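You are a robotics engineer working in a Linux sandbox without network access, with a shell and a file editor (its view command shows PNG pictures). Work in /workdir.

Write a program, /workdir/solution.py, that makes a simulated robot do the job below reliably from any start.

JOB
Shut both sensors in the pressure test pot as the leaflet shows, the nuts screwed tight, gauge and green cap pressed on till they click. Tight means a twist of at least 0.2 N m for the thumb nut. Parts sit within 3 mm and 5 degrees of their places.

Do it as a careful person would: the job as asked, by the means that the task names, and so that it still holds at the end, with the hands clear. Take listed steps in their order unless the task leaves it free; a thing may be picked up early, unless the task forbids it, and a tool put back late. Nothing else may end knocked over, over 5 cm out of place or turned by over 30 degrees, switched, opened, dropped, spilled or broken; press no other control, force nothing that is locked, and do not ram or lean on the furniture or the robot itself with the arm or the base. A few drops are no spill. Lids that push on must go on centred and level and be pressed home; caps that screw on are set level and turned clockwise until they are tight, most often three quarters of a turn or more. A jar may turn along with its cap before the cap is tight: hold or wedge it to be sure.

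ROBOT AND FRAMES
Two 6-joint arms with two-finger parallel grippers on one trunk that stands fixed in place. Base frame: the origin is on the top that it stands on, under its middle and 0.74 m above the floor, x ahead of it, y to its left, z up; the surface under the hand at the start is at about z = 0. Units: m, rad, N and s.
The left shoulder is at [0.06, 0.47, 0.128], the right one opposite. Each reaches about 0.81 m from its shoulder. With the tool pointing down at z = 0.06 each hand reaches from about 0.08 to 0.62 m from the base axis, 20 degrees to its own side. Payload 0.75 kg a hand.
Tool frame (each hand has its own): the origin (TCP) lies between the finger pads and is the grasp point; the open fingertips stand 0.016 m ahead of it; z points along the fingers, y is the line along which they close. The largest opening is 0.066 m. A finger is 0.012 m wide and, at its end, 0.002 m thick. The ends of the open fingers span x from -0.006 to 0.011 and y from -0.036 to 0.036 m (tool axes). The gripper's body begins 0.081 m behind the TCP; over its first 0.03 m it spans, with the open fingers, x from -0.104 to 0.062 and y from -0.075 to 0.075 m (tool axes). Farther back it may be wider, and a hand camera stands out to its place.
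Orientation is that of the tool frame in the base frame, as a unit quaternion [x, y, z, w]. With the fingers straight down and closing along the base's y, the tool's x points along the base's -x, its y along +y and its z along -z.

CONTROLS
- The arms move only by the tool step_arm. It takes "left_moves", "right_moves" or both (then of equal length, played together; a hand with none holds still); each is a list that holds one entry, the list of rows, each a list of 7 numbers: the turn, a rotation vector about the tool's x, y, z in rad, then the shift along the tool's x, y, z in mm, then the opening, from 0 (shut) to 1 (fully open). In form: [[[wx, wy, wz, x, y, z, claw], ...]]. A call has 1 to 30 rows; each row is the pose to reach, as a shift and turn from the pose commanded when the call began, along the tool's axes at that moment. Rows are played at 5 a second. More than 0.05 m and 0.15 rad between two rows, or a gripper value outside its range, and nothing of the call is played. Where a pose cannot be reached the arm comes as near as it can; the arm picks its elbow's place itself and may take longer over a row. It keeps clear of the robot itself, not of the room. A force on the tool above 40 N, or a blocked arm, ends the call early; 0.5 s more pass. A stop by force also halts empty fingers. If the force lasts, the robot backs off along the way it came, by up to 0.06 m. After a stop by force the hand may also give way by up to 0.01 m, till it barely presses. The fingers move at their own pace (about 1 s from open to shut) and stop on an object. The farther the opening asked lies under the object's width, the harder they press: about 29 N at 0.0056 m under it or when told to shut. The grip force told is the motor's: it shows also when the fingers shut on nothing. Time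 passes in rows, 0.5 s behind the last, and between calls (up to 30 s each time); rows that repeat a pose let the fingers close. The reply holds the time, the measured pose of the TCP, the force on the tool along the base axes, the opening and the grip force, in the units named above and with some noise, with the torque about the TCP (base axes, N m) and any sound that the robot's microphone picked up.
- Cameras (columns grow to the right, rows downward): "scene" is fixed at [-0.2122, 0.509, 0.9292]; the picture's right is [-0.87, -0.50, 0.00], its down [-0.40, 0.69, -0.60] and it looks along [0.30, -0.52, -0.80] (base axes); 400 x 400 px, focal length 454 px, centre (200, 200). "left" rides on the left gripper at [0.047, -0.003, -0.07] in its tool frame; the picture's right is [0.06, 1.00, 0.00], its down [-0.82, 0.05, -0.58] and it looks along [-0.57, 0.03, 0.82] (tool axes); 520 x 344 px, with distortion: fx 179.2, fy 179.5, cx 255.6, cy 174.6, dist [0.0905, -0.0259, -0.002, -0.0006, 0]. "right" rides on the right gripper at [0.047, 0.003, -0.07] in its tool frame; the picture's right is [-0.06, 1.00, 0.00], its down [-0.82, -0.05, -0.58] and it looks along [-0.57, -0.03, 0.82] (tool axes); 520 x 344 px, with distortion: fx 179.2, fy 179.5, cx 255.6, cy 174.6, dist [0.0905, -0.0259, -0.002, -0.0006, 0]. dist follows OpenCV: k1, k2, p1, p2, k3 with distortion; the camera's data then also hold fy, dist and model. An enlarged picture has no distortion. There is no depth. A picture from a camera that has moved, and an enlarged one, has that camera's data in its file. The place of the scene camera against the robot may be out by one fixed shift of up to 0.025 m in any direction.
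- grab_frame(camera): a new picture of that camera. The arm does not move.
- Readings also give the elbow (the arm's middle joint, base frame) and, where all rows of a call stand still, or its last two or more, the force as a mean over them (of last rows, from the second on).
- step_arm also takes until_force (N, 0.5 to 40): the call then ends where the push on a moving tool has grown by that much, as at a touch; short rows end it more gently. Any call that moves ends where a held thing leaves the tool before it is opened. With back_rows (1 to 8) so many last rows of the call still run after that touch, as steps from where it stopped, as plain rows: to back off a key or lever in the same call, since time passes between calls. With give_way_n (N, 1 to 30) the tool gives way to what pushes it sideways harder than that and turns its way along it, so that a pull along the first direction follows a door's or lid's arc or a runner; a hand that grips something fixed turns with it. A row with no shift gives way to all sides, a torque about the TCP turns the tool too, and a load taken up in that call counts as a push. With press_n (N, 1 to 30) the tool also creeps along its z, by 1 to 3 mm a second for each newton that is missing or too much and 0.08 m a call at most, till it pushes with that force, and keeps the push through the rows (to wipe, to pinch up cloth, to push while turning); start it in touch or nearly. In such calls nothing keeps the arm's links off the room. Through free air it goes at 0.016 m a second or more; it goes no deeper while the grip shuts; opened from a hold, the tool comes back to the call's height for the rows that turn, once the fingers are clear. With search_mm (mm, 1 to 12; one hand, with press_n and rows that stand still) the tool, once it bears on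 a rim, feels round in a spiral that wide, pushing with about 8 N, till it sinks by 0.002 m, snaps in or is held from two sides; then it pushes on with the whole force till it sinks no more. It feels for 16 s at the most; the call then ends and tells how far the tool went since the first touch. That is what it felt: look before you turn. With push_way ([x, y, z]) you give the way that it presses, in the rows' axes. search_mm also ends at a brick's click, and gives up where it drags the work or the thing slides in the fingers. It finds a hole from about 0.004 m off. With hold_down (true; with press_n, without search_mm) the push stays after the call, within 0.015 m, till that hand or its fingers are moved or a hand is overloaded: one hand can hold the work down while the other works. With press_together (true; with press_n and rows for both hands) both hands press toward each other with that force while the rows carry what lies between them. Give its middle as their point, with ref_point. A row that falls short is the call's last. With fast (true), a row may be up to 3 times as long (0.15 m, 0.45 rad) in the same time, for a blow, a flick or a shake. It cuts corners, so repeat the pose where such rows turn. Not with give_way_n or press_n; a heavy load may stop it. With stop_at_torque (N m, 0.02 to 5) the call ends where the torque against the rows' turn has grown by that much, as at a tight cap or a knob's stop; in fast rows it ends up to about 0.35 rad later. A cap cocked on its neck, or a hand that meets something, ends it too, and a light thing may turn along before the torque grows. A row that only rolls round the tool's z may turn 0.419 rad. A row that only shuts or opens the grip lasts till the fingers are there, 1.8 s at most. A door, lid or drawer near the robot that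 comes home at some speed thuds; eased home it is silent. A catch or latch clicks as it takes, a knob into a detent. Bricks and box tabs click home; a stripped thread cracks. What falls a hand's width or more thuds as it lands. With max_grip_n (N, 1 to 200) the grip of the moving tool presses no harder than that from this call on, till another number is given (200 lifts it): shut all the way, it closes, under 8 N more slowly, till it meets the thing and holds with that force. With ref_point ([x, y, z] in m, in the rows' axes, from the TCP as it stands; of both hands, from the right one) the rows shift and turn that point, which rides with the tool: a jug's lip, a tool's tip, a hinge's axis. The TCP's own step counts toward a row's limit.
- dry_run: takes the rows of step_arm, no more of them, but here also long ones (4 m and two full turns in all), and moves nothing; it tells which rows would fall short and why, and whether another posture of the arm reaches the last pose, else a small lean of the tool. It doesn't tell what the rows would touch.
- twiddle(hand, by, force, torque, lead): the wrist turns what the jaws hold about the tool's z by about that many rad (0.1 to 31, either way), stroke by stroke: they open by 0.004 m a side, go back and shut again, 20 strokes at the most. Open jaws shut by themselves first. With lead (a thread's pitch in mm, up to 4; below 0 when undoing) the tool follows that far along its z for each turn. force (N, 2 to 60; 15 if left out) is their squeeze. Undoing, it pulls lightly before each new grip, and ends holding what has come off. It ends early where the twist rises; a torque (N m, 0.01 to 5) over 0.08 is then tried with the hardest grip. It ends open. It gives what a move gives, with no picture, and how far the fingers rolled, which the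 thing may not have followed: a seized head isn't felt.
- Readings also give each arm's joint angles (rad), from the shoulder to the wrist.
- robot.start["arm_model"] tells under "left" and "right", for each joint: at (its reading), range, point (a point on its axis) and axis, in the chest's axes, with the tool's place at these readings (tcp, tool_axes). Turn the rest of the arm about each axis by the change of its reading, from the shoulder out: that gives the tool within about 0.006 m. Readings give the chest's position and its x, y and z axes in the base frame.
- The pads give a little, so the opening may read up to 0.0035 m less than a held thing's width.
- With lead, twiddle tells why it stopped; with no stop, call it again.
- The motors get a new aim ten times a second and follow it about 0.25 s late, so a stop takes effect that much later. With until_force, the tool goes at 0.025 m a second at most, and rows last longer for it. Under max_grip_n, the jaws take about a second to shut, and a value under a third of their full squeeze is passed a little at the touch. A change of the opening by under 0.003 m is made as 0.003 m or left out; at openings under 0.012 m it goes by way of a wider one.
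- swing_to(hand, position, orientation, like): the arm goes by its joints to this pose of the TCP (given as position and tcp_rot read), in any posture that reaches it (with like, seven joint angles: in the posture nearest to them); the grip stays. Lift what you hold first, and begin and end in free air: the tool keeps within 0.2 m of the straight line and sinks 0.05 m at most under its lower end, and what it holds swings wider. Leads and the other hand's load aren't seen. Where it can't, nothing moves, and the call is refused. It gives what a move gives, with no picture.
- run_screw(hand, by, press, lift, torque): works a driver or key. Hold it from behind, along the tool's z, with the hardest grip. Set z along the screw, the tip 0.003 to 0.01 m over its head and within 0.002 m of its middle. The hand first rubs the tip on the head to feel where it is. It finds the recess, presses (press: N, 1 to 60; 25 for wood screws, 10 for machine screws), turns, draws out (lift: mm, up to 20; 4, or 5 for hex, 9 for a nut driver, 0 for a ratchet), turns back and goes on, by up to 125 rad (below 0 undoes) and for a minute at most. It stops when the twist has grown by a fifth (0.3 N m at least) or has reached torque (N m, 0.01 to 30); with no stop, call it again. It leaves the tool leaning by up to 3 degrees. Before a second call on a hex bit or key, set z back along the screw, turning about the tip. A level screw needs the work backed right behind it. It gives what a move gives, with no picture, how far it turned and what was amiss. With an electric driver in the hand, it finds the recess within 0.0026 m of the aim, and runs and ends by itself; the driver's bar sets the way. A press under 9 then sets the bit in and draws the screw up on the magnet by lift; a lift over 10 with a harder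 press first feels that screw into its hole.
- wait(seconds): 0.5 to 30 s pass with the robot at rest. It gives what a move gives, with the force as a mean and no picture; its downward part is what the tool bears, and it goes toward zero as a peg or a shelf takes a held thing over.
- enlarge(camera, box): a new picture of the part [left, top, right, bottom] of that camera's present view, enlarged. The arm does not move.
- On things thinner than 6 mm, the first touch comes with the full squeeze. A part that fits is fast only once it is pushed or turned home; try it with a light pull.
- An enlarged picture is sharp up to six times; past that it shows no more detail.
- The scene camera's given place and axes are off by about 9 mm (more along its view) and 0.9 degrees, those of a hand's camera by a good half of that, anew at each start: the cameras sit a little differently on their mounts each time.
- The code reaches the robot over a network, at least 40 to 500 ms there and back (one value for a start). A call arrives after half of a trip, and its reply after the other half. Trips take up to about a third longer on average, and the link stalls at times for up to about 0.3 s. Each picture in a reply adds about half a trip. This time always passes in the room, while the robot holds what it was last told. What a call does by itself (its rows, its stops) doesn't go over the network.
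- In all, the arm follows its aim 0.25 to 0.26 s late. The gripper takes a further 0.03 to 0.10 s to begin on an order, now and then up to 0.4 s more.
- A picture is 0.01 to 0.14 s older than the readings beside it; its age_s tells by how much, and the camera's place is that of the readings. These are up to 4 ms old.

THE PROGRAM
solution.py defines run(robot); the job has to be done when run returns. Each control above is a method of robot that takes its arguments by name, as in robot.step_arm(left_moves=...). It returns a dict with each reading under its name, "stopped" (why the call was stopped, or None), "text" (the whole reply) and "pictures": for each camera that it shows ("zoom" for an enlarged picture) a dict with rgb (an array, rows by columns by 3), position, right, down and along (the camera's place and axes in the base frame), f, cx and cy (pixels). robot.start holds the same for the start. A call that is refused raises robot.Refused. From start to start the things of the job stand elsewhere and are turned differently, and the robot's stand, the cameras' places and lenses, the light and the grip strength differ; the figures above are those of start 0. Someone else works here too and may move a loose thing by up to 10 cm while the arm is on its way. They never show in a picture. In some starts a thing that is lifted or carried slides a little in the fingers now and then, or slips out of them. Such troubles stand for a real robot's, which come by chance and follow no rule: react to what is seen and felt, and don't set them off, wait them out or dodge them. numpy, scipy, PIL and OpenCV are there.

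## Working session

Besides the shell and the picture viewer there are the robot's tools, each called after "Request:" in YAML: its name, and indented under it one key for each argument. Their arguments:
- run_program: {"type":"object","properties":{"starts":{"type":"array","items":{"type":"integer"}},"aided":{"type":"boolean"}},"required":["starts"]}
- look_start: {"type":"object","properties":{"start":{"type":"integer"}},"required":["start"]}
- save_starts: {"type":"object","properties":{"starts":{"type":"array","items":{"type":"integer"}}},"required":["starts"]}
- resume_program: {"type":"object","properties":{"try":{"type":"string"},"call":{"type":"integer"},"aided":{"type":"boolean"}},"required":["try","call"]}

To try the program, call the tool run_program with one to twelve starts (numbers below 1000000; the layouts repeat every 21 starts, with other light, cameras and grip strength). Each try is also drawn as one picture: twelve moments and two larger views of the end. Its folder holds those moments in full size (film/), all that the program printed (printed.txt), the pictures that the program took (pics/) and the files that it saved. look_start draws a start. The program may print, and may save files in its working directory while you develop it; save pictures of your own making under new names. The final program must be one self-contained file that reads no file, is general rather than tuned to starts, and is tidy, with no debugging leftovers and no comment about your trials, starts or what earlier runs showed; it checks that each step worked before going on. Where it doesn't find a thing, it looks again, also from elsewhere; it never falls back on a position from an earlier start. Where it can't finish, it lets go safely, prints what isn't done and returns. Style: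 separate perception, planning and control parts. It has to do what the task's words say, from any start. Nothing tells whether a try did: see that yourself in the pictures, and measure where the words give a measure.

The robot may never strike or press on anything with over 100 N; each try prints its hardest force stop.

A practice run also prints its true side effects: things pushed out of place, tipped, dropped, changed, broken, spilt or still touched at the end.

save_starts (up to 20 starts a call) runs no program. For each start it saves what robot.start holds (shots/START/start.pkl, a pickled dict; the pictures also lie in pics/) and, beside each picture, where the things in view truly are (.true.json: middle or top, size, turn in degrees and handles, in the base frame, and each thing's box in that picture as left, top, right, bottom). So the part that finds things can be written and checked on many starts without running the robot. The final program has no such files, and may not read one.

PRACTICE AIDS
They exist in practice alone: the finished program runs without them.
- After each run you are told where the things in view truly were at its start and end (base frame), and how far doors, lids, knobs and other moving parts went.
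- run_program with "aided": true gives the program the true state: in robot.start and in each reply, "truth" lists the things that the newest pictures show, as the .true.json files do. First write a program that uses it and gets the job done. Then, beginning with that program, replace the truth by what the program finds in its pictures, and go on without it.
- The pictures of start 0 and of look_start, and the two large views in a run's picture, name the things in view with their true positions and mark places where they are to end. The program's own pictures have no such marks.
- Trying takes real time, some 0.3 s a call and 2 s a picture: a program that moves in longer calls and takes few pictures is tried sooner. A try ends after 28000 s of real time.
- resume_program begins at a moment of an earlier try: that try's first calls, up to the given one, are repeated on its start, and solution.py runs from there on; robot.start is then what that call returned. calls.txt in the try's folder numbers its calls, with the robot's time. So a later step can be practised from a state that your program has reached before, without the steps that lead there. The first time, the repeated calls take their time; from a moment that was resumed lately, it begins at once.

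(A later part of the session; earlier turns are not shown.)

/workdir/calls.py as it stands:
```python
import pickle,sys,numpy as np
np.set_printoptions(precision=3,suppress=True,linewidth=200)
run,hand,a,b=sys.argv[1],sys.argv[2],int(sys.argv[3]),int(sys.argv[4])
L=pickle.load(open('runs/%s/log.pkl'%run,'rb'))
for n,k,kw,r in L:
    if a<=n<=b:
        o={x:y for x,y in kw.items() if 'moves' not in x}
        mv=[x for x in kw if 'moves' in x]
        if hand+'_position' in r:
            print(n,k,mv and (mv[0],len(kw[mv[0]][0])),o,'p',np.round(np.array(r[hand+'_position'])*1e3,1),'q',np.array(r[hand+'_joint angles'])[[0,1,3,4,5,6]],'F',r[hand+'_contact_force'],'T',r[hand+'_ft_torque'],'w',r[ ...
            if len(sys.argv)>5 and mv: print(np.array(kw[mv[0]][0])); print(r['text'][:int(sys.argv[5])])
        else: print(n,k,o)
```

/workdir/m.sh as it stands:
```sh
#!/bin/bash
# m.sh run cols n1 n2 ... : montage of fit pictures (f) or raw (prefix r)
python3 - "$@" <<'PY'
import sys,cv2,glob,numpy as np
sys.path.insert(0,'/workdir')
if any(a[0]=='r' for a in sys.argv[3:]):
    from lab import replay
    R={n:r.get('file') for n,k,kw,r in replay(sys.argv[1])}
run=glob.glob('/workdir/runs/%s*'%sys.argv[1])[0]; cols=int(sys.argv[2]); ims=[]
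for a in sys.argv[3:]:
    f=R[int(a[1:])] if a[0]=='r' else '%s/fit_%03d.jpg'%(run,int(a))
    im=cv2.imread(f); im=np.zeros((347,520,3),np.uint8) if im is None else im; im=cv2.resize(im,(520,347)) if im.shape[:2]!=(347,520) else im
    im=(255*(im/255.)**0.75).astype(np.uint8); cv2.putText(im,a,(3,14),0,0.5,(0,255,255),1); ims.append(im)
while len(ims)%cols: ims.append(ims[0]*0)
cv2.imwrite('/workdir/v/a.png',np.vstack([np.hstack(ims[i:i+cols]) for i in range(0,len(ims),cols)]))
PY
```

```bash
cd /workdir; cat dev_tail.py; cat mk.sh
```

```text
# ---------------------------------------------------------------- dev reporting
ROBOT=None; LOG=None; _print=print
def say(*a):
    _print('[%d|%.0fs]'%(ROBOT.n,ROBOT.t),*a,file=LOG,flush=True)
def print(*a):
    say(*a); _print('[%d]'%ROBOT.n,*a)
def truth_for(B,name):
    c=[t for t in ROBOT.last if TN.get(t['name'])==kind_of(name)]
    if not c: return {}
    mid=apply(B.where(name),SHAPES[kind_of(name)].middle)
    t=min(c,key=lambda t:length(np.array(t['centre'])*1000-mid))
    return {k:v for k,v in t.items() if k in('centre','tilt','yaw','foot_top_z')}
FITS=[]
@patch(Eyes,'good')
def _(orig,self,fit):
    ok=orig(self,fit); FITS.append((fit,ok)); return ok
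def show_fits(tag,names):
    last={f.name:(f,ok) for f,ok in FITS}
    say(tag,' '.join('%s%s:%d/%.2f/%.0f'%('' if ok else '!',n,f.count,f.share,f.surprise) for n,(f,ok) in last.items() if n in names or (f.count>=20 and not ok and f.share<0.3)))
    if FITS:
        im=np.clip(FITS[0][0].view.colour,0,255).astype(np.uint8)
        for n,(f,ok) in last.items():
            if hasattr(f,'outline'):
                for p,a in zip(f.outline.pixels,f.agreeing): cv2.circle(im,tuple(np.round(p*16).astype(int)),14,((0,255,0) if ok else (255,255,0)) if a else (255,0,255),-1,cv2.LINE_AA,4)
        cv2.imwrite('fit_%03d.jpg'%ROBOT.n,im[...,::-1])
@patch(Eyes,'look')
def _(orig,self,camera,*names):
    FITS.clear(); seen=orig(self,camera,*names); show_fits('  look '+camera,names); return seen
@patch(Finder,'take_stock')
def _(orig,self,view,*a):
    FITS.clear(); orig(self,view,*a); show_fits('  stock '+view.camera,()); say('  votes',{n:v for n,v in self.votes.items() if n in self.belief.parts})
@patch(Arm,'settle')
def _(orig,self,T,within,*a,**k):
    n=ROBOT.n; r=orig(self,T,within,*a,**k); o,an=self.miss(T)
    if not r: say('  settle',within,r,'tries',ROBOT.n-n,o,'%.2f deg'%(an/DEG))
    return r
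@patch(Arm,'approach')
def _(orig,self,T,beyond=0.0,free=True,way=UP):
    r=orig(self,T,beyond,free,way)
    if beyond:
        for n in self.belief.carried_by(self.hand): say('  peck',n,JOB.offset(n),'F',self.reply[self.hand+'_contact_force'])
    return r
@patch(Arm,'push')
def _(orig,self,T,force,point):
    r=orig(self,T,force,point); o,an=self.miss(T)
    say('  push',force,[JOB.offset(n) for n in self.belief.carried_by(self.hand)],'miss',o,'%.2f deg'%(an/DEG),'F',self.reply[self.hand+'_contact_force'],self.heard); return r
@patch(Job,'pick')
def _(orig,self,name,plan,seat):
    hand,grasp,place=plan; T=self.belief.where(name)@grasp
    say('pick',name,hand,'at',T[:3,3],'lean %.0f'%((np.pi-tilt_of(T))/DEG),'to',place[:3,3])
    arm=orig(self,name,plan,seat)
    say('held: width %.1f'%arm.width,'vs plan',step_of(grasp@self.belief.mean[name])*DM); return arm
@patch(Job,'tamp')
def _(orig,self,name):
    print('tamp',name,self.offset(name),'%.1f'%(tilt_of(self.belief.between('base',name))/DEG)); orig(self,name); say('tamped',self.offset(name))
@patch(Job,'inspect')
def _(orig,self,arm,name):
    B=self.belief; before=B.between('base',name)
    try: orig(self,arm,name)
    finally: say('inspect',name,self.offset(name),'tilt %.2f'%(tilt_of(B.between('base',name))/DEG),'change',step_of(inverse(before)@B.between('base',name))*DM)
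@patch(Job,'release')
def _(orig,self,arm,name,*a):
    say('release',name,name!='base' and self.offset(name),'F',arm.reply[arm.hand+'_contact_force']); return orig(self,arm,name,*a)
@patch(Job,'stroke')
def _(orig,self,arm,name,low,angle,*a,**k):
    k0=len(ROBOT.log); B=self.belief; b0=B.where('base')
    try: return orig(self,arm,name,low,angle,*a,**k)
    finally:
        rs=[r for n,kind,kw,r in ROBOT.log[k0:] if 'stop_at_torque' in kw]
        if rs: r=rs[-1]; say('stroke',name,arm.hand,'low %.1f by %.2f turned %.2f'%(low,angle,arm.chain.handed*r[arm.hand+'_joint angles'][6]-low),'w %.1f'%(r[arm.hand+'_gripper_width']*1e3),'Tz',r[arm.hand+'_ft_torque'][2],'stop' if r['stopped'] else '','gap %.2f'%self.gap_under(name),'pot',(step_of(inverse(b0)@B.where('base'))*DM)[2:5],'lid tilt %.1f'%(tilt_of(B.between('base','lid'))/DEG))
@patch(Job,'attempt')
def _(orig,self,step,name):
    B=self.belief; checkpoint(self,'%02d'%len(self.steps)); say('=====',self.steps[0][0])
    try: orig(self,step,name)
    finally:
        finish(self,False)
        if name=='base': say('DONE? base',B.where(name)[:3,3],truth_for(B,name))
        elif name in B.parts: say('DONE?',name,self.offset(name),'tilt %.1f'%(tilt_of(B.between('base',name))/DEG),'yaw %.1f'%(bearing(B.between('base',name)[:3,0])/DEG),'truth',truth_for(B,name))
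@patch(Job,'survey')
def _(orig,self):
    if self.finder is None:
        orig(self); report(self)
def report(job):
    B=job.belief; out=[]
    for n in B.parts:
        c=[truth_pose(t) for t in ROBOT.truth[::-1] if TN.get(t['name'])==kind_of(n)]
        if c: out.append('%s %s'%(n,np.round((B.where(n)-min(c,key=lambda T:length(T[:3,3]-B.where(n)[:3,3])))[:3,3],0)))
    say('errors',' '.join(out))
    for h in HANDS: say('  ',h,B.mean[h+' joints']/DEG,'cam',step_of(inverse(B.mounts[h])@B.mean[h+' camera'])*DM,'fr',job.arms[h].friction.state.T[0]*1e3,job.arms[h].friction.state.T[1])
def checkpoint(job,tag):
    B=job.belief
    st=dict(n=ROBOT.n,belief={k:v for k,v in B.__dict__.items() if k not in('chains','parts','cache','clutter')},clutter=[T for T,_ in B.clutter],parts=list(B.parts),start={k:v for k,v in FIRST.items()},
            arms={h:dict(command=a.command,opening=a.opening,fs=a.friction.state,fc=a.friction.cov) for h,a in job.arms.items()},
            extra={k:v for k,v in job.__dict__.items() if k not in('belief','eyes','arms','robot','finder','steps')},left=len(job.steps),votes=job.finder.votes)
    pickle.dump(st,open('cp_%s.pkl'%tag.replace(' ','_'),'wb')); say('CHECKPOINT',tag)
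def begin(robot,resume=None):
    global ROBOT,FIRST,LOG,JOB
    LOG=open('log.txt','w'); ROBOT=Logged(robot); FIRST=robot.start
    if not resume:
        JOB=Job(ROBOT); return JOB
    st=pickle.load(open(resume,'rb')); FIRST=ROBOT.start=st['start']; ROBOT.n=st['n']
    JOB=job=Job(ROBOT); B=job.belief; B.__dict__.update(st['belief']); B.parts={n:SHAPES[kind_of(n)] for n in st['parts']}; job.__dict__.update(st['extra']); B.clutter=[(T,SEAL_REST) for T in st.get('clutter',[])]
    job.finder=Finder(B,job.eyes); job.finder.votes=st.get('votes') or {n:3 for n in B.parts}; job.steps=job.steps[-st.get('left',0):]
    for h,a in job.arms.items():
        d=st['arms'][h]; a.command,a.opening,a.friction.state,a.friction.cov=d['command'],d['opening'],d['fs'],d['fc']
    return job
@patch(Job,'recover')
def _(orig,self,name):
    say('recover',name,'believed',self.belief.where(name)[:3,3],self.belief.parents[name],'truth',[(t['centre'],t['tilt']) for t in ROBOT.last if TN.get(t['name'])==kind_of(name)]); orig(self,name)
def finish(job,rep=True):
    if rep: report(job)
    pickle.dump(ROBOT.log,open('log.pkl','wb'))
def full(job):
    try:
        try: job.do()
        except Exception as t: print('Giving up:',repr(t)); say(traceback.format_exc())
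        job.retire()
        print('Not done: %d steps from %s'%(len(job.steps),job.steps[0][0]) if job.steps else 'The pot is shut.')
    except Exception: print(traceback.format_exc()[-400:]); say(traceback.format_exc())
    finish(job)
#!/bin/bash
# mk.sh experiment.py : builds solution.py = src + dev harness + experiment
cd /workdir; cat src/*.py dev_head.py dev_tail.py $1 > solution.py; python3 -c "import solution"
```

```bash
cd /workdir; ./m.sh 047_start32 3 721 726 729 730 733 735
```

```text
(no output)
```

View /workdir/v/a.png

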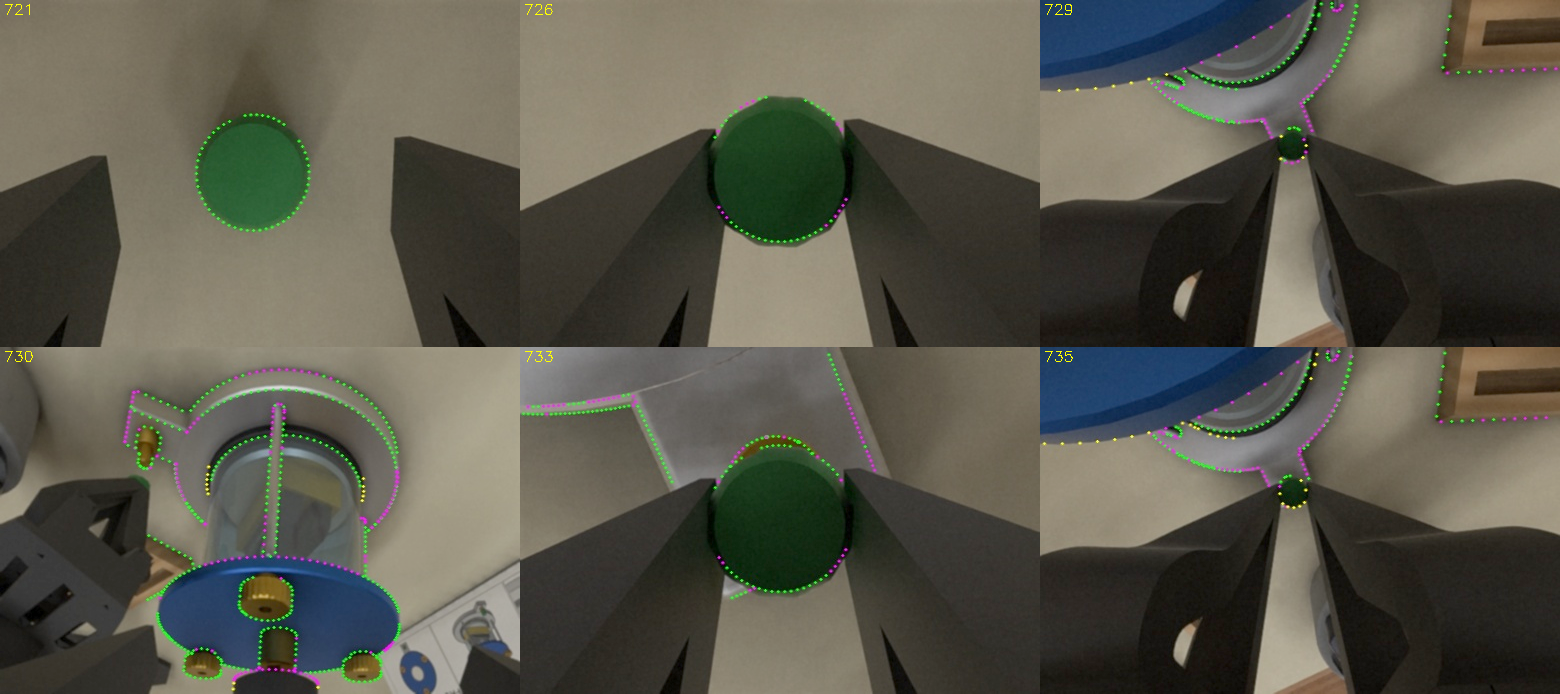

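```bash
cd /workdir; for s in 36 33 25 32; do echo "== $s"; grep -n -B6 -A12 'Trouble' runs/047_start$s/log.txt | grep -v 'votes' | cut -c1-200 | head -48; done
```

```text
== 36
174-[267|494s]   look right base:356/0.73/0 upper seal:159/0.85/2
175-[267|494s] DONE? upper seal [ 0.32 -0.01  0.3 ] tilt 0.3 yaw 75.0 truth {'centre': [0.202, 0.014, 0.109], 'yaw': -117.0, 'tilt': 0, 'foot_top_z': [0.105, 0.113]}
176-[267|494s] CHECKPOINT 15
177-[267|494s] ===== put in the lid
178-[267|494s] pick lid right at [ 302.1  -196.88   32.12] lean 15 to [204.34  13.88 107.9 ]
179-[274|515s]   look right !lid:166/0.03/0
180:[274|515s] Trouble: the lid is not where it was
181-[274|515s] recover lid believed [ 299.9  -190.13   -0.05] None truth [([0.293, -0.278, 0.018], 0)]
182-[279|525s]   stock right 
184-[281|528s]   stock right 
186-[281|528s] pick lid right at [ 297.34 -278.23   34.4 ] lean 15 to [204.46  13.96 107.89]
187-[285|535s]   look right lid:223/0.96/5
188-[288|539s]   look right lid:211/0.93/3
189-[293|546s]   look right lid:208/0.82/1
190-[293|546s] held: width 21.6 vs plan [-0.13  0.24  0.09 -0.09 -0.18  0.75]
191-[295|552s]   look right !base:0/0.00/0 lid:206/0.79/0
192-[296|552s]   look left base:278/0.81/5 lid:165/0.69/2
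== 33
288-[480|846s]   look left base:34/0.56/1 nut 3:34/0.74/3
289-[481|846s]   look right base:268/0.68/3 nut 3:19/0.95/0
290-[481|846s] inspect nut 3 [ 0.18 -0.26  6.21] tilt 0.23 change [-0.15  0.11  0.    0.06 -0.01 -0.22]
291-[481|846s] release nut 3 [ 0.18 -0.26  6.21] F [-0.1, 0.9, -0.8]
292-[484|850s]   look left base:71/0.68/1 nut 3:29/0.86/3
293-[485|850s]   look right base:265/0.64/1 nut 3:28/1.00/1
294:[485|850s] Trouble: the nut 3 is not in its place
295-[485|850s] recover nut 3 believed [192.74  50.41 126.47] base truth [([0.193, 0.046, 0.134], 0), ([0.183, -0.061, 0.129], 0), ([0.096, 0.001, 0.129], 0)]
296-[488|853s]   look left base:59/0.58/0 nut 3:31/0.65/1
297-[489|853s]   look right base:267/0.68/0 nut 3:28/1.00/0
298-[489|853s] DONE? nut 3 [0.08 0.01 6.28] tilt 0.5 yaw 0.0 truth {'centre': [0.193, 0.046, 0.134], 'yaw': 165.0, 'tilt': 0, 'foot_top_z': [0.127, 0.142]}
299-[489|853s] CHECKPOINT 09
300-[489|853s] ===== run down nut 3
301-[493|862s]   look left !base:0/0.00/0 nut 3:36/0.89/7
302-[494|862s]   look right base:271/0.64/1 nut 3:28/0.96/0
303-[503|879s]   look right base:267/0.63/1 nut 3:13/0.77/0
304-[503|879s] stroke nut 3 left low -2.7 by 5.40 turned 5.39 w 23.6 Tz 0.03  gap 5.47 pot [-0.64 -0.22 -0.87] lid tilt 0.1
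305-[511|894s]   look right base:266/0.70/0 nut 3:16/0.81/0
306-[511|894s] stroke nut 3 left low -2.7 by 5.40 turned 5.39 w 24.4 Tz 0.06  gap 4.67 pot [-0.06  0.05  0.28] lid tilt 0.1
== 25
187-[283|552s] DONE? lid [-0.34  0.28 -0.13] tilt 0.2 yaw 119.4 truth {'centre': [0.259, 0.001, 0.126], 'yaw': -84.0, 'tilt': 0, 'foot_top_z': [0.108, 0.143]}
188-[283|552s] CHECKPOINT 14
189-[283|552s] ===== put on nut 1
190-[283|552s] pick nut 1 right at [ 209.25 -335.12   20.03] lean 15 to [321.55   6.32 120.38]
191-[288|570s]   look right nut 1:105/0.70/6
192-[291|574s]   look right !nut 1:136/0.00/0
193:[291|574s] Trouble: the nut 1 is not where it was
194-[291|574s] recover nut 1 believed [ 208.85 -334.66    0.13] None truth [([0.129, -0.368, 0.008], 0), ([0.196, -0.4, 0.008], 0), ([0.283, -0.345, 0.008], 0)]
195-[298|589s]   stock right 
197-[300|592s]   stock right 
199-[300|592s] pick nut 1 right at [ 202.38 -396.24   17.18] lean 22 to [321.53   6.51 120.39]
200-[304|600s]   look right nut 1:84/0.87/1
201-[307|604s]   look right nut 1:105/0.77/0
202-[317|623s]   look right nut 1:107/0.62/0
203-[317|623s] held: width 23.4 vs plan [-0.2  -0.21  0.14  0.    0.07 -0.26]
204-[320|632s]   look right base:12/0.75/2 nut 1:39/0.46/1
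205-[321|632s]   look left base:285/0.80/1 nut 1:21/0.90/4
== 32
299-[494|956s] CHECKPOINT 09
300-[494|956s] ===== run down nut 3
301-[499|973s]   look right !base:0/0.00/0 nut 3:34/0.68/1
302-[500|973s]   look left base:260/0.72/0 nut 3:28/1.00/0
303-[503|983s] STOPPED stopped in row 8 (right hand): the held thing left the tool; the commanded pose is now the measured one
304-[506|986s] stroke nut 3 right low -2.7 by 5.40 turned 2.70 w 0.0 Tz -0.03 stop gap 5.97 pot [0. 0. 0.] lid tilt 0.3
305:[506|986s] Trouble: the fingers missed the nut 3
306-[506|986s] recover nut 3 believed [166.71 -53.   127.18] base truth [([0.18, 0.056, 0.129], 0), ([0.168, -0.051, 0.134], 0), ([0.266, -0.008, 0.129], 0)]
307-[510|990s]   look left base:259/0.76/2 nut 3:28/0.96/0
308-[511|990s]   look right base:153/0.51/1 nut 3:40/0.85/1
309-[515|1002s]   look right !base:0/0.00/0 nut 3:33/0.73/1
310-[516|1002s]   look left base:259/0.71/0 nut 3:28/0.96/0
311-[522|1013s]   look left base:259/0.76/0 nut 3:28/1.00/1
312-[522|1013s] stroke nut 3 right low -2.7 by 5.40 turned 5.39 w 22.6 Tz 0.0  gap 5.31 pot [-0.22  0.1  -0.31] lid tilt 0.3
313-[529|1027s]   look left base:259/0.76/0 nut 3:28/0.89/0
314-[529|1027s] stroke nut 3 right low -2.7 by 5.40 turned 5.39 w 22.6 Tz 0.02  gap 4.50 pot [ 0.05 -0.08  0.04] lid tilt 0.3
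315-[538|1044s]   look left base:261/0.72/0 nut 3:27/0.89/0
316-[538|1044s] stroke nut 3 right low -2.7 by 5.40 turned 5.39 w 23.2 Tz 0.02  gap 3.61 pot [-0.04  0.07 -0.07] lid tilt 0.3
317-[545|1058s]   look left base:259/0.73/0 nut 3:27/0.93/0
--
407-[721|1429s]   look right cap:52/1.00/2
408-[726|1436s]   look right cap:44/0.68/1
409-[726|1436s] held: width 12.4 vs plan [ 0.98 -0.49  0.11  0.63 -0.63 -0.93]
410-[729|1449s]   look right base:117/0.64/4 !cap:9/0.44/0
411-[730|1449s]   look left base:271/0.66/1 !cap:7/0.00/0 !gauge:24/0.12/0
412-[730|1449s] inspect cap [-0.31 -0.99 23.65] tilt 0.20 change [ 0.07  0.02 -0.02 -0.36 -0.52 -1.13]
413:[730|1449s] Trouble: the cap is not seen over the pot
414-[730|1449s] recover cap believed [110.71   7.8   47.96] right truth [([0.112, 0.01, 0.057], 1)]
415-[733|1452s]   look right cap:45/0.78/1
416-[735|1455s]   look right base:113/0.55/2 !cap:9/0.89/0
417-[736|1455s]   look left base:271/0.66/2 !cap:7/0.00/0 !gauge:24/0.12/0
418-[736|1455s] inspect cap [ 1.39 -1.03 24.68] tilt 0.09 change [ 0.14  0.06 -0.02 -0.68  0.12 -0.07]
419:[736|1455s] Trouble: the cap is not seen over the pot
420-[736|1455s] recover cap believed [110.4    6.12  48.99] right truth [([0.112, 0.008, 0.058], 2)]
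421-[739|1458s]   look right cap:44/0.77/1
422-[741|1461s]   look right base:111/0.66/0 !cap:9/0.78/0
423-[742|1461s]   look left base:272/0.65/1 !cap:7/0.00/0 !gauge:24/0.12/0
424-[742|1461s] inspect cap [ 1.55 -1.14 25.27] tilt 0.12 change [ 0.09 -0.04 -0.01 -0.69  0.03  0.21]
425:[742|1461s] Trouble: the cap is not seen over the pot
426-[742|1461s] recover cap believed [110.24   5.96  49.58] right truth [([0.112, 0.008, 0.059], 2)]
427-[745|1464s]   look right cap:44/0.73/0
428-[747|1467s]   look right base:115/0.54/4 !cap:10/0.70/0
429-[748|1467s]   look left base:273/0.71/1 !cap:7/0.00/0 !gauge:24/0.12/0
430-[748|1467s] inspect cap [-0.93 -1.81 24.57] tilt 0.29 change [ 0.34 -0.03  0.03 -0.31  0.78 -0.4 ]
431:[748|1467s] Trouble: the cap is not seen over the pot
432-[748|1467s] recover cap believed [109.86   8.51  48.88] right truth [([0.111, 0.011, 0.059], 2)]
433-[751|1470s]   look right cap:45/0.71/0
434-[753|1473s]   look right base:116/0.60/1 !cap:9/0.67/0
```

```bash
cd /workdir; python3 calls.py 047_start32 right 752 762 200; cat rp.py; cat moved.py; python3 moved.py 047
```

```text
752 step_arm ('right_moves', 5) {} p [102.7  12.7  72.3] q [ 1.592  0.651  1.154 -0.267  1.541 -1.005] F [-0.3, 4.5, 0.6] T [-0.05, 0.02, -0.04] w 0.0124 
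[[-0.011  0.006 -0.003 -2.116 -0.224  6.706  0.   ]
 [-0.014  0.007 -0.002 -1.051 -0.414  6.595  0.   ]
 [-0.017  0.008 -0.002  0.015 -0.6    6.484  0.   ]
 [-0.017  0.008 -0.002  0.015 -0.6    6.484  0.   ]
 [-0.004  0.001  0.001  1.696  0.334 -0.184  0.   ]]
t: 1472.9
left_position: [0.1609, 0.1601, 0.212]
left_tcp_rot: [0.601, 0.725, -0.172, 0.288]
left_contact_force: [1.3, -0.7, 0.2]
left_ft_torque: [-0.02, 0.03, -0.02]
left_gripper_width: 0.066
left_gr
753 enlarge {'camera': 'right', 'box': [0, 0, 520, 344]}
754 enlarge {'camera': 'left', 'box': [139, 33, 351, 174]}
755 step_arm ('left_moves', 2) {} p [102.7  12.8  71.9] q [ 1.592  0.651  1.157 -0.269  1.539 -1.005] F [0.7, 8.7, 1.2] T [-0.18, 0.02, -0.05] w 0.0124 
[[-0.     0.     0.     0.14  -0.484 -0.157  1.   ]
 [-0.     0.     0.     0.14  -0.484 -0.157  1.   ]]
t: 1475.2
left_position: [0.1602, 0.1599, 0.212]
left_tcp_rot: [0.601, 0.725, -0.172, 0.288]
left_contact_force: [3.2, -2.3, -0.6]
left_ft_torque: [-0.21, -0.03, 0.03]
left_gripper_width: 0.066
left_g
756 step_arm ('left_moves', 21) {} p [102.7  12.5  71.7] q [ 1.592  0.649  1.159 -0.269  1.539 -1.005] F [-0.4, 4.4, -0.6] T [-0.02, 0.02, 0.01] w 0.0124 
[[  -0.       0.011   -0.007   -1.007    0.449    3.156    1.   ]
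 [  -0.006    0.018   -0.016   -1.046    4.06     3.103    1.   ]
 [  -0.024    0.039   -0.044   -0.967   14.778    2.767    1.   ]
 [  -0.053    0.071   -0.091   -0.215   32.228    1.663    1.   ]
 [  -0.09     0.115   -0.155    2.014   55.706   -0.93     1.   ]
 [  -0.132    0.168   -0.237    6.609   84.105   -5.834    1.   ]
 [  -0.177    0.227   -0.333   14.339  115.898  -13.801    1.   ]
 [  -0.221    0.289   -0.441   25.653  149.223  -25.33     1.   ]
 [  -0.263    0.352   -0.559   40.533  182.067  -40.51     1.   ]
 [  -0.281    0.382   -0.621   49.489  197.3    -49.726    1.   ]
 [  -0.299    0.413   -0.682   58.446  212.533  -58.942    1.   ]
 [  -0.328    0.468   -0.807   78.401  239.109  -79.751    1.   ]
 [  -0.351    0.518   -0.927   99.113  260.864 -101.702    1.   ]
 [  -0.367    0.559   -1.039  119.194  277.528 -123.361    1.   ]
 [  -0.377    0.592   -1.137  137.344  289.418 -143.287    1.   ]
 [  -0.382    0.617   -1.218  152.483  297.265 -160.183    1.   ]
 [  -0.385    0.634   -1.279  163.81   301.98  -173.001    1.   ]
 [  -0.386    0.644   -1.316  170.798  304.41  -180.989    1.   ]
 [  -0.386    0.647   -1.329  173.157  305.15  -183.701    1.   ]
 [  -0.386    0.647   -1.329  173.157  305.15  -183.701    1.   ]
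 [  -0.393    0.642   -1.321  172.246  303.097 -185.549    1.   ]]
t: 1480.3
left_position: [0.3963, 0.4688, 0.2729]
left_tcp_rot: [0.003, 1.0, -0.003, -0.008]
left_contact_force: [-0.9, 0.0, -1.2]
left_ft_torque: [-0.04, 0.08, 0.01]
left_gripper_width: 0.066
left_gr
757 step_arm ('right_moves', 2) {} p [102.7  12.5  71.7] q [ 1.592  0.649  1.159 -0.269  1.539 -1.004] F [0.4, 5.0, 0.0] T [-0.17, 0.02, -0.01] w 0.0124 
[[ 0.     0.001 -0.004 -1.181  0.139  0.982  0.   ]
 [ 0.     0.001 -0.004 -1.181  0.139  0.982  0.   ]]
t: 1481.7
left_position: [0.3967, 0.4689, 0.2729]
left_tcp_rot: [0.003, 1.0, -0.002, -0.006]
left_contact_force: [0.2, -0.1, -0.5]
left_ft_torque: [-0.05, 0.23, 0.01]
left_gripper_width: 0.066
left_gr
758 enlarge {'camera': 'right', 'box': [203, 112, 307, 181]}
759 step_arm ('left_moves', 26) {} p [102.2  12.3  71.8] q [ 1.593  0.648  1.162 -0.269  1.538 -1.004] F [-0.6, 1.7, -0.8] T [-0.05, 0.03, 0.01] w 0.0124 
[[   0.002   -0.011    0.007    2.013   -1.636   -1.555    1.   ]
 [   0.007   -0.015    0.026    1.886   -5.352   -0.651    1.   ]
 [   0.022   -0.027    0.083    1.765  -16.376    1.984    1.   ]
 [   0.046   -0.048    0.175    2.369  -34.307    6.152    1.   ]
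 [   0.079   -0.077    0.296    4.739  -58.376   11.536    1.   ]
 [   0.098   -0.094    0.368    7.371  -72.87    14.642    1.   ]
 [   0.118   -0.112    0.44    10.003  -87.364   17.748    1.   ]
 [   0.14    -0.133    0.52    14.542 -103.481   21.059    1.   ]
 [   0.163   -0.155    0.6     19.081 -119.597   24.371    1.   ]
 [   0.187   -0.179    0.683   25.747 -136.334   27.698    1.   ]
 [   0.211   -0.203    0.766   32.413 -153.071   31.024    1.   ]
 [   0.235   -0.229    0.849   41.091 -169.381   34.214    1.   ]
 [   0.26    -0.255    0.932   49.77  -185.692   37.403    1.   ]
 [   0.284   -0.282    1.011   60.003 -200.643   40.354    1.   ]
 [   0.308   -0.31     1.09    70.237 -215.595   43.305    1.   ]
 [   0.33    -0.337    1.162   81.304 -228.502   45.963    1.   ]
 [   0.353   -0.365    1.234   92.372 -241.409   48.62     1.   ]
 [   0.373   -0.391    1.297  103.421 -251.909   50.957    1.   ]
 [   0.393   -0.418    1.36   114.471 -262.408   53.293    1.   ]
 [   0.426   -0.466    1.465  134.854 -278.488   57.283    1.   ]
 [   0.452   -0.507    1.547  152.089 -290.011   60.529    1.   ]
 [   0.47    -0.537    1.607  165.095 -297.584   62.947    1.   ]
 [   0.481   -0.557    1.642  173.158 -301.827   64.447    1.   ]
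 [   0.485   -0.563    1.654  175.888 -303.187   64.956    1.   ]
 [   0.485   -0.563    1.654  175.888 -303.187   64.956    1.   ]
 [   0.483   -0.552    1.653  173.808 -304.345   66.572    1.   ]]
t: 1497.8
left_position: [0.2223, 0.1671, 0.2058]
left_tcp_rot: [0.72, 0.618, -0.208, 0.235]
left_contact_force: [0.5, -1.9, -0.5]
left_ft_torque: [-0.04, -0.1, 0.01]
left_gripper_width: 0.066
left_gr
# offline replay of a run's replies through the current code: rp.py RUN [last call]
import sys,os,pickle,glob,subprocess,cv2
run=sys.argv[1]; last=int(sys.argv[2]) if len(sys.argv)>2 else 10**9
os.chdir('/workdir'); from lab import replay,picture
L=replay(run); d=sorted(glob.glob('/workdir/runs/%s*'%run))[0]
src=''.join(open(f).read() for f in sorted(glob.glob('src/*.py'))+['dev_head.py','dev_tail.py'])
import types; M=types.ModuleType('<run_path>'); sys.modules['<run_path>']=M; exec(compile(src,'solution.py','exec'),M.__dict__)
st=pickle.load(open(sorted(glob.glob(d+'/cp_*.pkl'))[-1],'rb'))
class End(BaseException): pass
class Fake:
    class Refused(Exception): pass
    start=st['start']; i=0
    def __getattr__(s,k):
        def call(**kw):
            if s.i>=min(len(L),last) or L[s.i][1]!=k: raise End('diverged at %d: %s'%(s.i+1,k))
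            r=dict(L[s.i][3]); s.i+=1
            if k=='enlarge': r['pictures']={'zoom':picture(r)}
            return r
        return call
os.makedirs('/workdir/runs/rp',exist_ok=True); os.chdir('/workdir/runs/rp')
if len(sys.argv)>3: exec(open('/workdir/'+sys.argv[3]).read(),M.__dict__)
job=M.begin(Fake())
try: job.do()
except End as e: print(e)
M.report(job)
import pickle,glob,sys,numpy as np,json,os
for run in sorted(sum([glob.glob('runs/%s*'%a) for a in sys.argv[1:]],[])):
    if not os.path.exists(run+'/log.pkl'): continue
    L=pickle.load(open(run+'/log.pkl','rb')); seen={}; out=[]
    for n,k,kw,r in L:
        for t in r.get('truth') or []:
            c=np.array(t['centre'])*1e3; known=seen.setdefault(t['name'],[])
            if t['name'] in('thumb nut','finished sensor'):
                if c[2]<9 or (t['name']!='thumb nut' and c[2]<39):
                    if not any(np.linalg.norm(c-p)<15 for p in known):
                        known.append(c)
                        if len(known)>(3 if t['name']=='thumb nut' else 2): out.append((n,t['name'],c))
            elif not known: known.append(c)
            elif abs(c[2]-known[0][2])<1.5 and np.linalg.norm(c-known[-1])>15: out.append((n,t['name'],known[-1],c)); known.append(c)
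        if r.get('stopped') and 'torque' not in r['stopped']: out.append((n,r['stopped'][:80]))
    print(run,len(L),out)
runs/047_start25 807 [(75, 'sensor cradle', array([ 98., 344.,  10.]), array([128., 315.,  10.])), (289, 'thumb nut', array([ 196., -400.,    8.]))]
runs/047_start32 759 [(32, 'test pot base', array([167.,  -1.,  65.]), array([188.,   2.,  65.])), (87, 'sensor cradle', array([ 80., 334.,  10.]), array([ 99., 314.,  10.])), (503, 'stopped in row 8 (right hand): the held thing left the tool; the commanded pose ')]
runs/047_start33 747 []
runs/047_start36 786 [(33, 'test pot base', array([161.,  18.,  65.]), array([187.,  14.,  65.])), (89, 'sensor cradle', array([ 43., 329.,  10.]), array([ 20., 308.,  10.])), (271, 'pot lid', array([ 296., -190.,   18.]), array([ 294., -250.,   18.])), (272, 'pot lid', array([ 294., -250.,   18.]), array([ 293., -278.,   18.]))]
```

```bash
cd /workdir; cat lab.py | head -80; cat ed.py; python3 calls.py 047_start32 right 501 506 900 | cut -c1-260 | tail -90
```

```text
# offline helpers around the src parts
import pickle, glob, os, sys, time
for _f in sorted(glob.glob('/workdir/src/*.py')): exec(compile(open(_f).read(),_f,'exec'))
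np.set_printoptions(precision=2,suppress=True,linewidth=170)
TN={'test pot base':'base','lower seal':'lower seal','upper seal':'upper seal','sensor cradle':'cradle','clear barrel':'barrel','pot lid':'lid','thumb nut':'nut','pressure gauge':'gauge','inlet cap':'cap','finished sensor':'sensor','sensor holder':'holder'}
def truth_poses(truths):
    P={}
    for tr in truths:
        for t in tr or []:
            if t['name'] not in TN: continue
            k=TN[t['name']]; c=np.array(t['centre'])*1000
            T=shift(c[0],c[1],t['foot_top_z'][0]*1000)@turn(z=t['yaw']*DEG)
            if k=='base': T=T@shift(y=15)
            same=[n for n in P if kind_of(n)==k]
            if any(length(P[n][:2,3]-T[:2,3])<8 for n in same): continue
            P[k+(' %d'%(len(same)+1) if k in('nut','sensor') else '')]=T
    return P
def draw(rgb,fits,scale=1):
    im=cv2.resize(rgb,None,fx=scale,fy=scale,interpolation=cv2.INTER_CUBIC)
    for f in fits:
        if not hasattr(f,'outline'): continue
        for p,ok in zip(f.outline.pixels,f.agreeing):
            cv2.circle(im,tuple(np.round(((p+.5)*scale-.5)*16).astype(int)),12,(0,255,0) if ok else (255,0,255),-1,cv2.LINE_AA,4)
    return im
def sheet(ims,cols,name='v/a.png'):
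    h=max(i.shape[0] for i in ims); w=max(i.shape[1] for i in ims)
    ims=[np.pad(i,((0,h-i.shape[0]),(0,w-i.shape[1]),(0,0))) for i in ims]
    while len(ims)%cols: ims.append(ims[0]*0)
    cv2.imwrite(name,np.vstack([np.hstack(ims[i:i+cols]) for i in range(0,len(ims),cols)])[...,::-1])
DM=np.array([1/DEG]*3+[1]*3)
def wire(im,v,Tc,T,shape,col=(0,255,255),sp=3):
    A=inverse(Tc)@T; eye=inverse(A)[:3,3]
    P=apply(A,np.vstack([s.edges(eye,sp)[0] for s in shape.solids])); P=P[P[:,2]>5]
    for p in v.pixels(P):
        if abs(p).max()<3000: cv2.circle(im,tuple(np.round(p*16).astype(int)),8,col,-1,cv2.LINE_AA,4)
    return im
def load_cp(path):
    st=pickle.load(open(path,'rb')); B=Belief(st['start']); B.__dict__.update(st['belief']); B.parts={n:SHAPES[kind_of(n)] for n in st['parts']}; B.clutter=[(T,SEAL_REST) for T in st.get('clutter',[])]; return B,st
def replay(run):
    run=sorted(glob.glob('/workdir/runs/%s*'%run))[0]; L=pickle.load(open(run+'/log.pkl','rb'))
    files=sorted(glob.glob(run+'/pics/*_zoom.png'),key=lambda f:int(os.path.basename(f).split('_')[0])); E=[x for x in L if x[1]=='enlarge']
    for x,f in zip(E,files[len(files)-len(E):]): x[3]['file']=f
    return L
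def picture(r):
    p=dict(r['pictures']['zoom']); p['rgb']=cv2.imread(r['file'])[...,::-1].copy(); return p
def gam(rgb,g=.6): return (255*(np.clip(rgb,0,255)/255)**g).astype(np.uint8)
import types as _t; _M=_t.ModuleType('<run_path>'); _M.__dict__.update(globals()); sys.modules['<run_path>']=_M
def sub(f,a,b,n=1):
    s=open(f).read(); assert s.count(a)>=1,(f,a); assert n!=1 or s.count(a)==1,(f,a,s.count(a)); open(f,'w').write(s.replace(a,b))
def between(f,a,b,new):
    s=open(f).read(); i=s.index(a); j=s.index(b,i) if b else len(s); open(f,'w').write(s[:i]+new+s[j:])
A,B_,C,D,E_,F,G=['/workdir/src/%s.py'%n for n in 'a_geometry b_parts c_perception d_finder e_planning f_control g_job'.split()]
right_grasp_force: 0.0
right_joint angles: [1.311, 0.251, 0.0, 1.473, 0.026, 1.414, -2.702]
right_elbow: [0.0941, -0.342, 0.4041]
right joints allow a turn about the tool's z of: [5.76, -0.349]
chest position: [-0.0001, 0.0001, 0.1281]
chest axes: [[1.0, 0.0, 0.0], [0.0, 1.0, 0.0], [0.0, 0.0, 1.0]]
502 step_arm ('right_moves', 7) {} p [166.9 -52.4 150.2] q [ 1.309  0.257  1.494  0.024  1.381 -2.7  ] F [-1.1, -2.4, -1.4] T [0.15, -0.14, 0.0] w 0.0326 
[[  0.015   0.027  -0.003   0.941  -2.528 -11.209   0.5  ]
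 [  0.026   0.03    0.005   0.215  -6.289 -12.209   0.5  ]
 [  0.026   0.03    0.005   0.215  -6.289 -12.209   0.5  ]
 [ -0.007  -0.018   0.003  -0.726  -0.183  14.12    0.5  ]
 [ -0.011  -0.019   0.001   0.124   1.784  19.217   0.5  ]
 [ -0.011  -0.019   0.001   0.124   1.784  19.217   0.5  ]
 [  0.001   0.001   0.001   0.636  -0.09    8.683   0.5  ]]
t: 977.9
left_position: [0.1617, 0.1597, 0.212]
left_tcp_rot: [0.599, 0.726, -0.174, 0.289]
left_contact_force: [0.6, -1.0, -0.5]
left_ft_torque: [-0.05, -0.01, 0.01]
left_gripper_width: 0.0656
left_grasp_force: 0.0
left_joint angles: [1.269, -0.513, 0.0, 2.26, -0.038, 0.709, -0.091]
left_elbow: [0.032, 0.5608, 0.4189]
right_position: [0.1669, -0.0524, 0.1502]
right_tcp_rot: [0.908, 0.418, -0.005, -0.012]
right_contact_force: [-1.1, -2.4, -1.4]
right_ft_torque: [0.15, -0.14, 0.0]
right_gripper_width: 0.0326
right_grasp_force: 0.8
right_joint angles: [1.309, 0.257, 0.0, 1.494, 0.024, 1.381, -2.7]
right_elbow: [0.095, -0.3409, 0.4031]
right joints allow a turn about the tool's z of: [5.76, -0.349]
chest position: [-0.0001, 0.0001, 0.1281]
chest axes: [[1.0, 0.0, 0.0], [0.0, 1.0, 0.0], [0.0, 0.0, 1.0]]
503 step_arm ('right_moves', 8) {'stop_at_torque': 0.15, 'max_grip_n': 12} p [167.2 -53.  159.9] q [1.307 0.237 1.487 0.026 1.388 0.   ] F [-0.8, -3.2, -1.4] T [0.15, -0.01, -0.03] w 0.0 stopped in row 8 (right hand): the held thing left the tool;
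[[ 0.     0.     0.     0.     0.     0.     0.   ]
 [ 0.     0.     0.386  0.     0.     0.     0.   ]
 [ 0.     0.     0.771  0.     0.     0.     0.   ]
 [ 0.     0.     1.157  0.     0.     0.     0.   ]
 [ 0.     0.     1.543  0.     0.     0.     0.   ]
 [-0.     0.     1.929  0.     0.     0.     0.   ]
 [-0.     0.     2.314  0.     0.     0.     0.   ]
 [-0.     0.     2.7    0.     0.     0.     0.   ]]
t: 982.6
left_position: [0.1618, 0.1597, 0.2121]
left_tcp_rot: [0.598, 0.727, -0.173, 0.289]
left_contact_force: [1.3, -0.3, 2.0]
left_ft_torque: [0.21, 0.13, -0.03]
left_gripper_width: 0.0656
left_grasp_force: 0.0
left_joint angles: [1.269, -0.513, 0.0, 2.26, -0.038, 0.709, -0.089]
left_elbow: [0.032, 0.5608, 0.4189]
right_position: [0.1672, -0.053, 0.1599]
right_tcp_rot: [-0.606, 0.795, 0.02, 0.004]
right_contact_force: [-0.8, -3.2, -1.4]
right_ft_torque: [0.15, -0.01, -0.03]
right_gripper_width: 0.0
right_grasp_force: 8.4
right_joint angles: [1.307, 0.237, 0.0, 1.487, 0.026, 1.388, 0.0]
right_elbow: [0.0929, -0.3462, 0.4061]
right joints allow a turn about the tool's z of: [2.967, -2.967]
chest position: [-0.0001, 0.0001, 0.1281]
chest axes: [[1.0, 0.0, 0.0], [0.0, 1.0, 0.0], [0.0, 0.0, 1.0]]
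stopped in row 8 (right hand): the held thing left the tool; the commanded pose is now the me
504 swing_to [] {'hand': 'left', 'position': [0.16144227950649248, 0.1588530069621897, 0.21832575607195592], 'orientation': [0.5978673283040121, 0.7236973067141308, -0.17868681144034446, 0.2947675175771893], 'like': [1.2687523467614967, -0.5132691823598693, 0.
505 swing_to [] {'hand': 'right', 'position': [0.16704458314014886, -0.0514769584265596, 0.1704460886855971], 'orientation': [-0.6054630554905008, 0.7952791541210401, 0.028035718796558674, 0.012631465797352113], 'like': [1.3070759489910986, 0.23721084435098294
506 step_arm ('right_moves', 1) {} p [167.5 -52.7 160.3] q [1.307 0.237 1.487 0.024 1.389 0.   ] F [-1.4, -2.0, -0.2] T [-0.02, 0.1, -0.01] w 0.033 
[[0.  0.  0.  0.  0.  0.  0.5]]
t: 985.9
left_position: [0.1614, 0.1597, 0.2123]
left_tcp_rot: [0.598, 0.727, -0.173, 0.289]
left_contact_force: [1.4, -1.1, -1.7]
left_mean force: [1.24, -0.7, -1.77]
left_ft_torque: [-0.15, 0.0, -0.01]
left_gripper_width: 0.0656
left_grasp_force: 0.0
left_joint angles: [1.271, -0.513, 0.0, 2.26, -0.04, 0.709, -0.087]
left_elbow: [0.032, 0.5608, 0.4189]
right_position: [0.1675, -0.0527, 0.1603]
right_tcp_rot: [-0.607, 0.795, 0.019, 0.004]
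right_contact_force: [-1.4, -2.0, -0.2]
right_mean force: [-0.04, -1.23, -1.11]
right_ft_torque: [-0.02, 0.1, -0.01]
right_gripper_width: 0.033
right_grasp_force: 0.0
right_joint angles: [1.307, 0.237, 0.0, 1.487, 0.024, 1.389, 0.0]
right_elbow: [0.0929, -0.3462, 0.4061]
right joints allow a turn about the tool's z of: [2.967, -2.967]
chest position: [-0.0001, 0.0001, 0.1281]
chest axes: [[1.0, 0.0, 0.0], [0.0, 1.0, 0.0], [0.0, 0.0, 1.0]]
```

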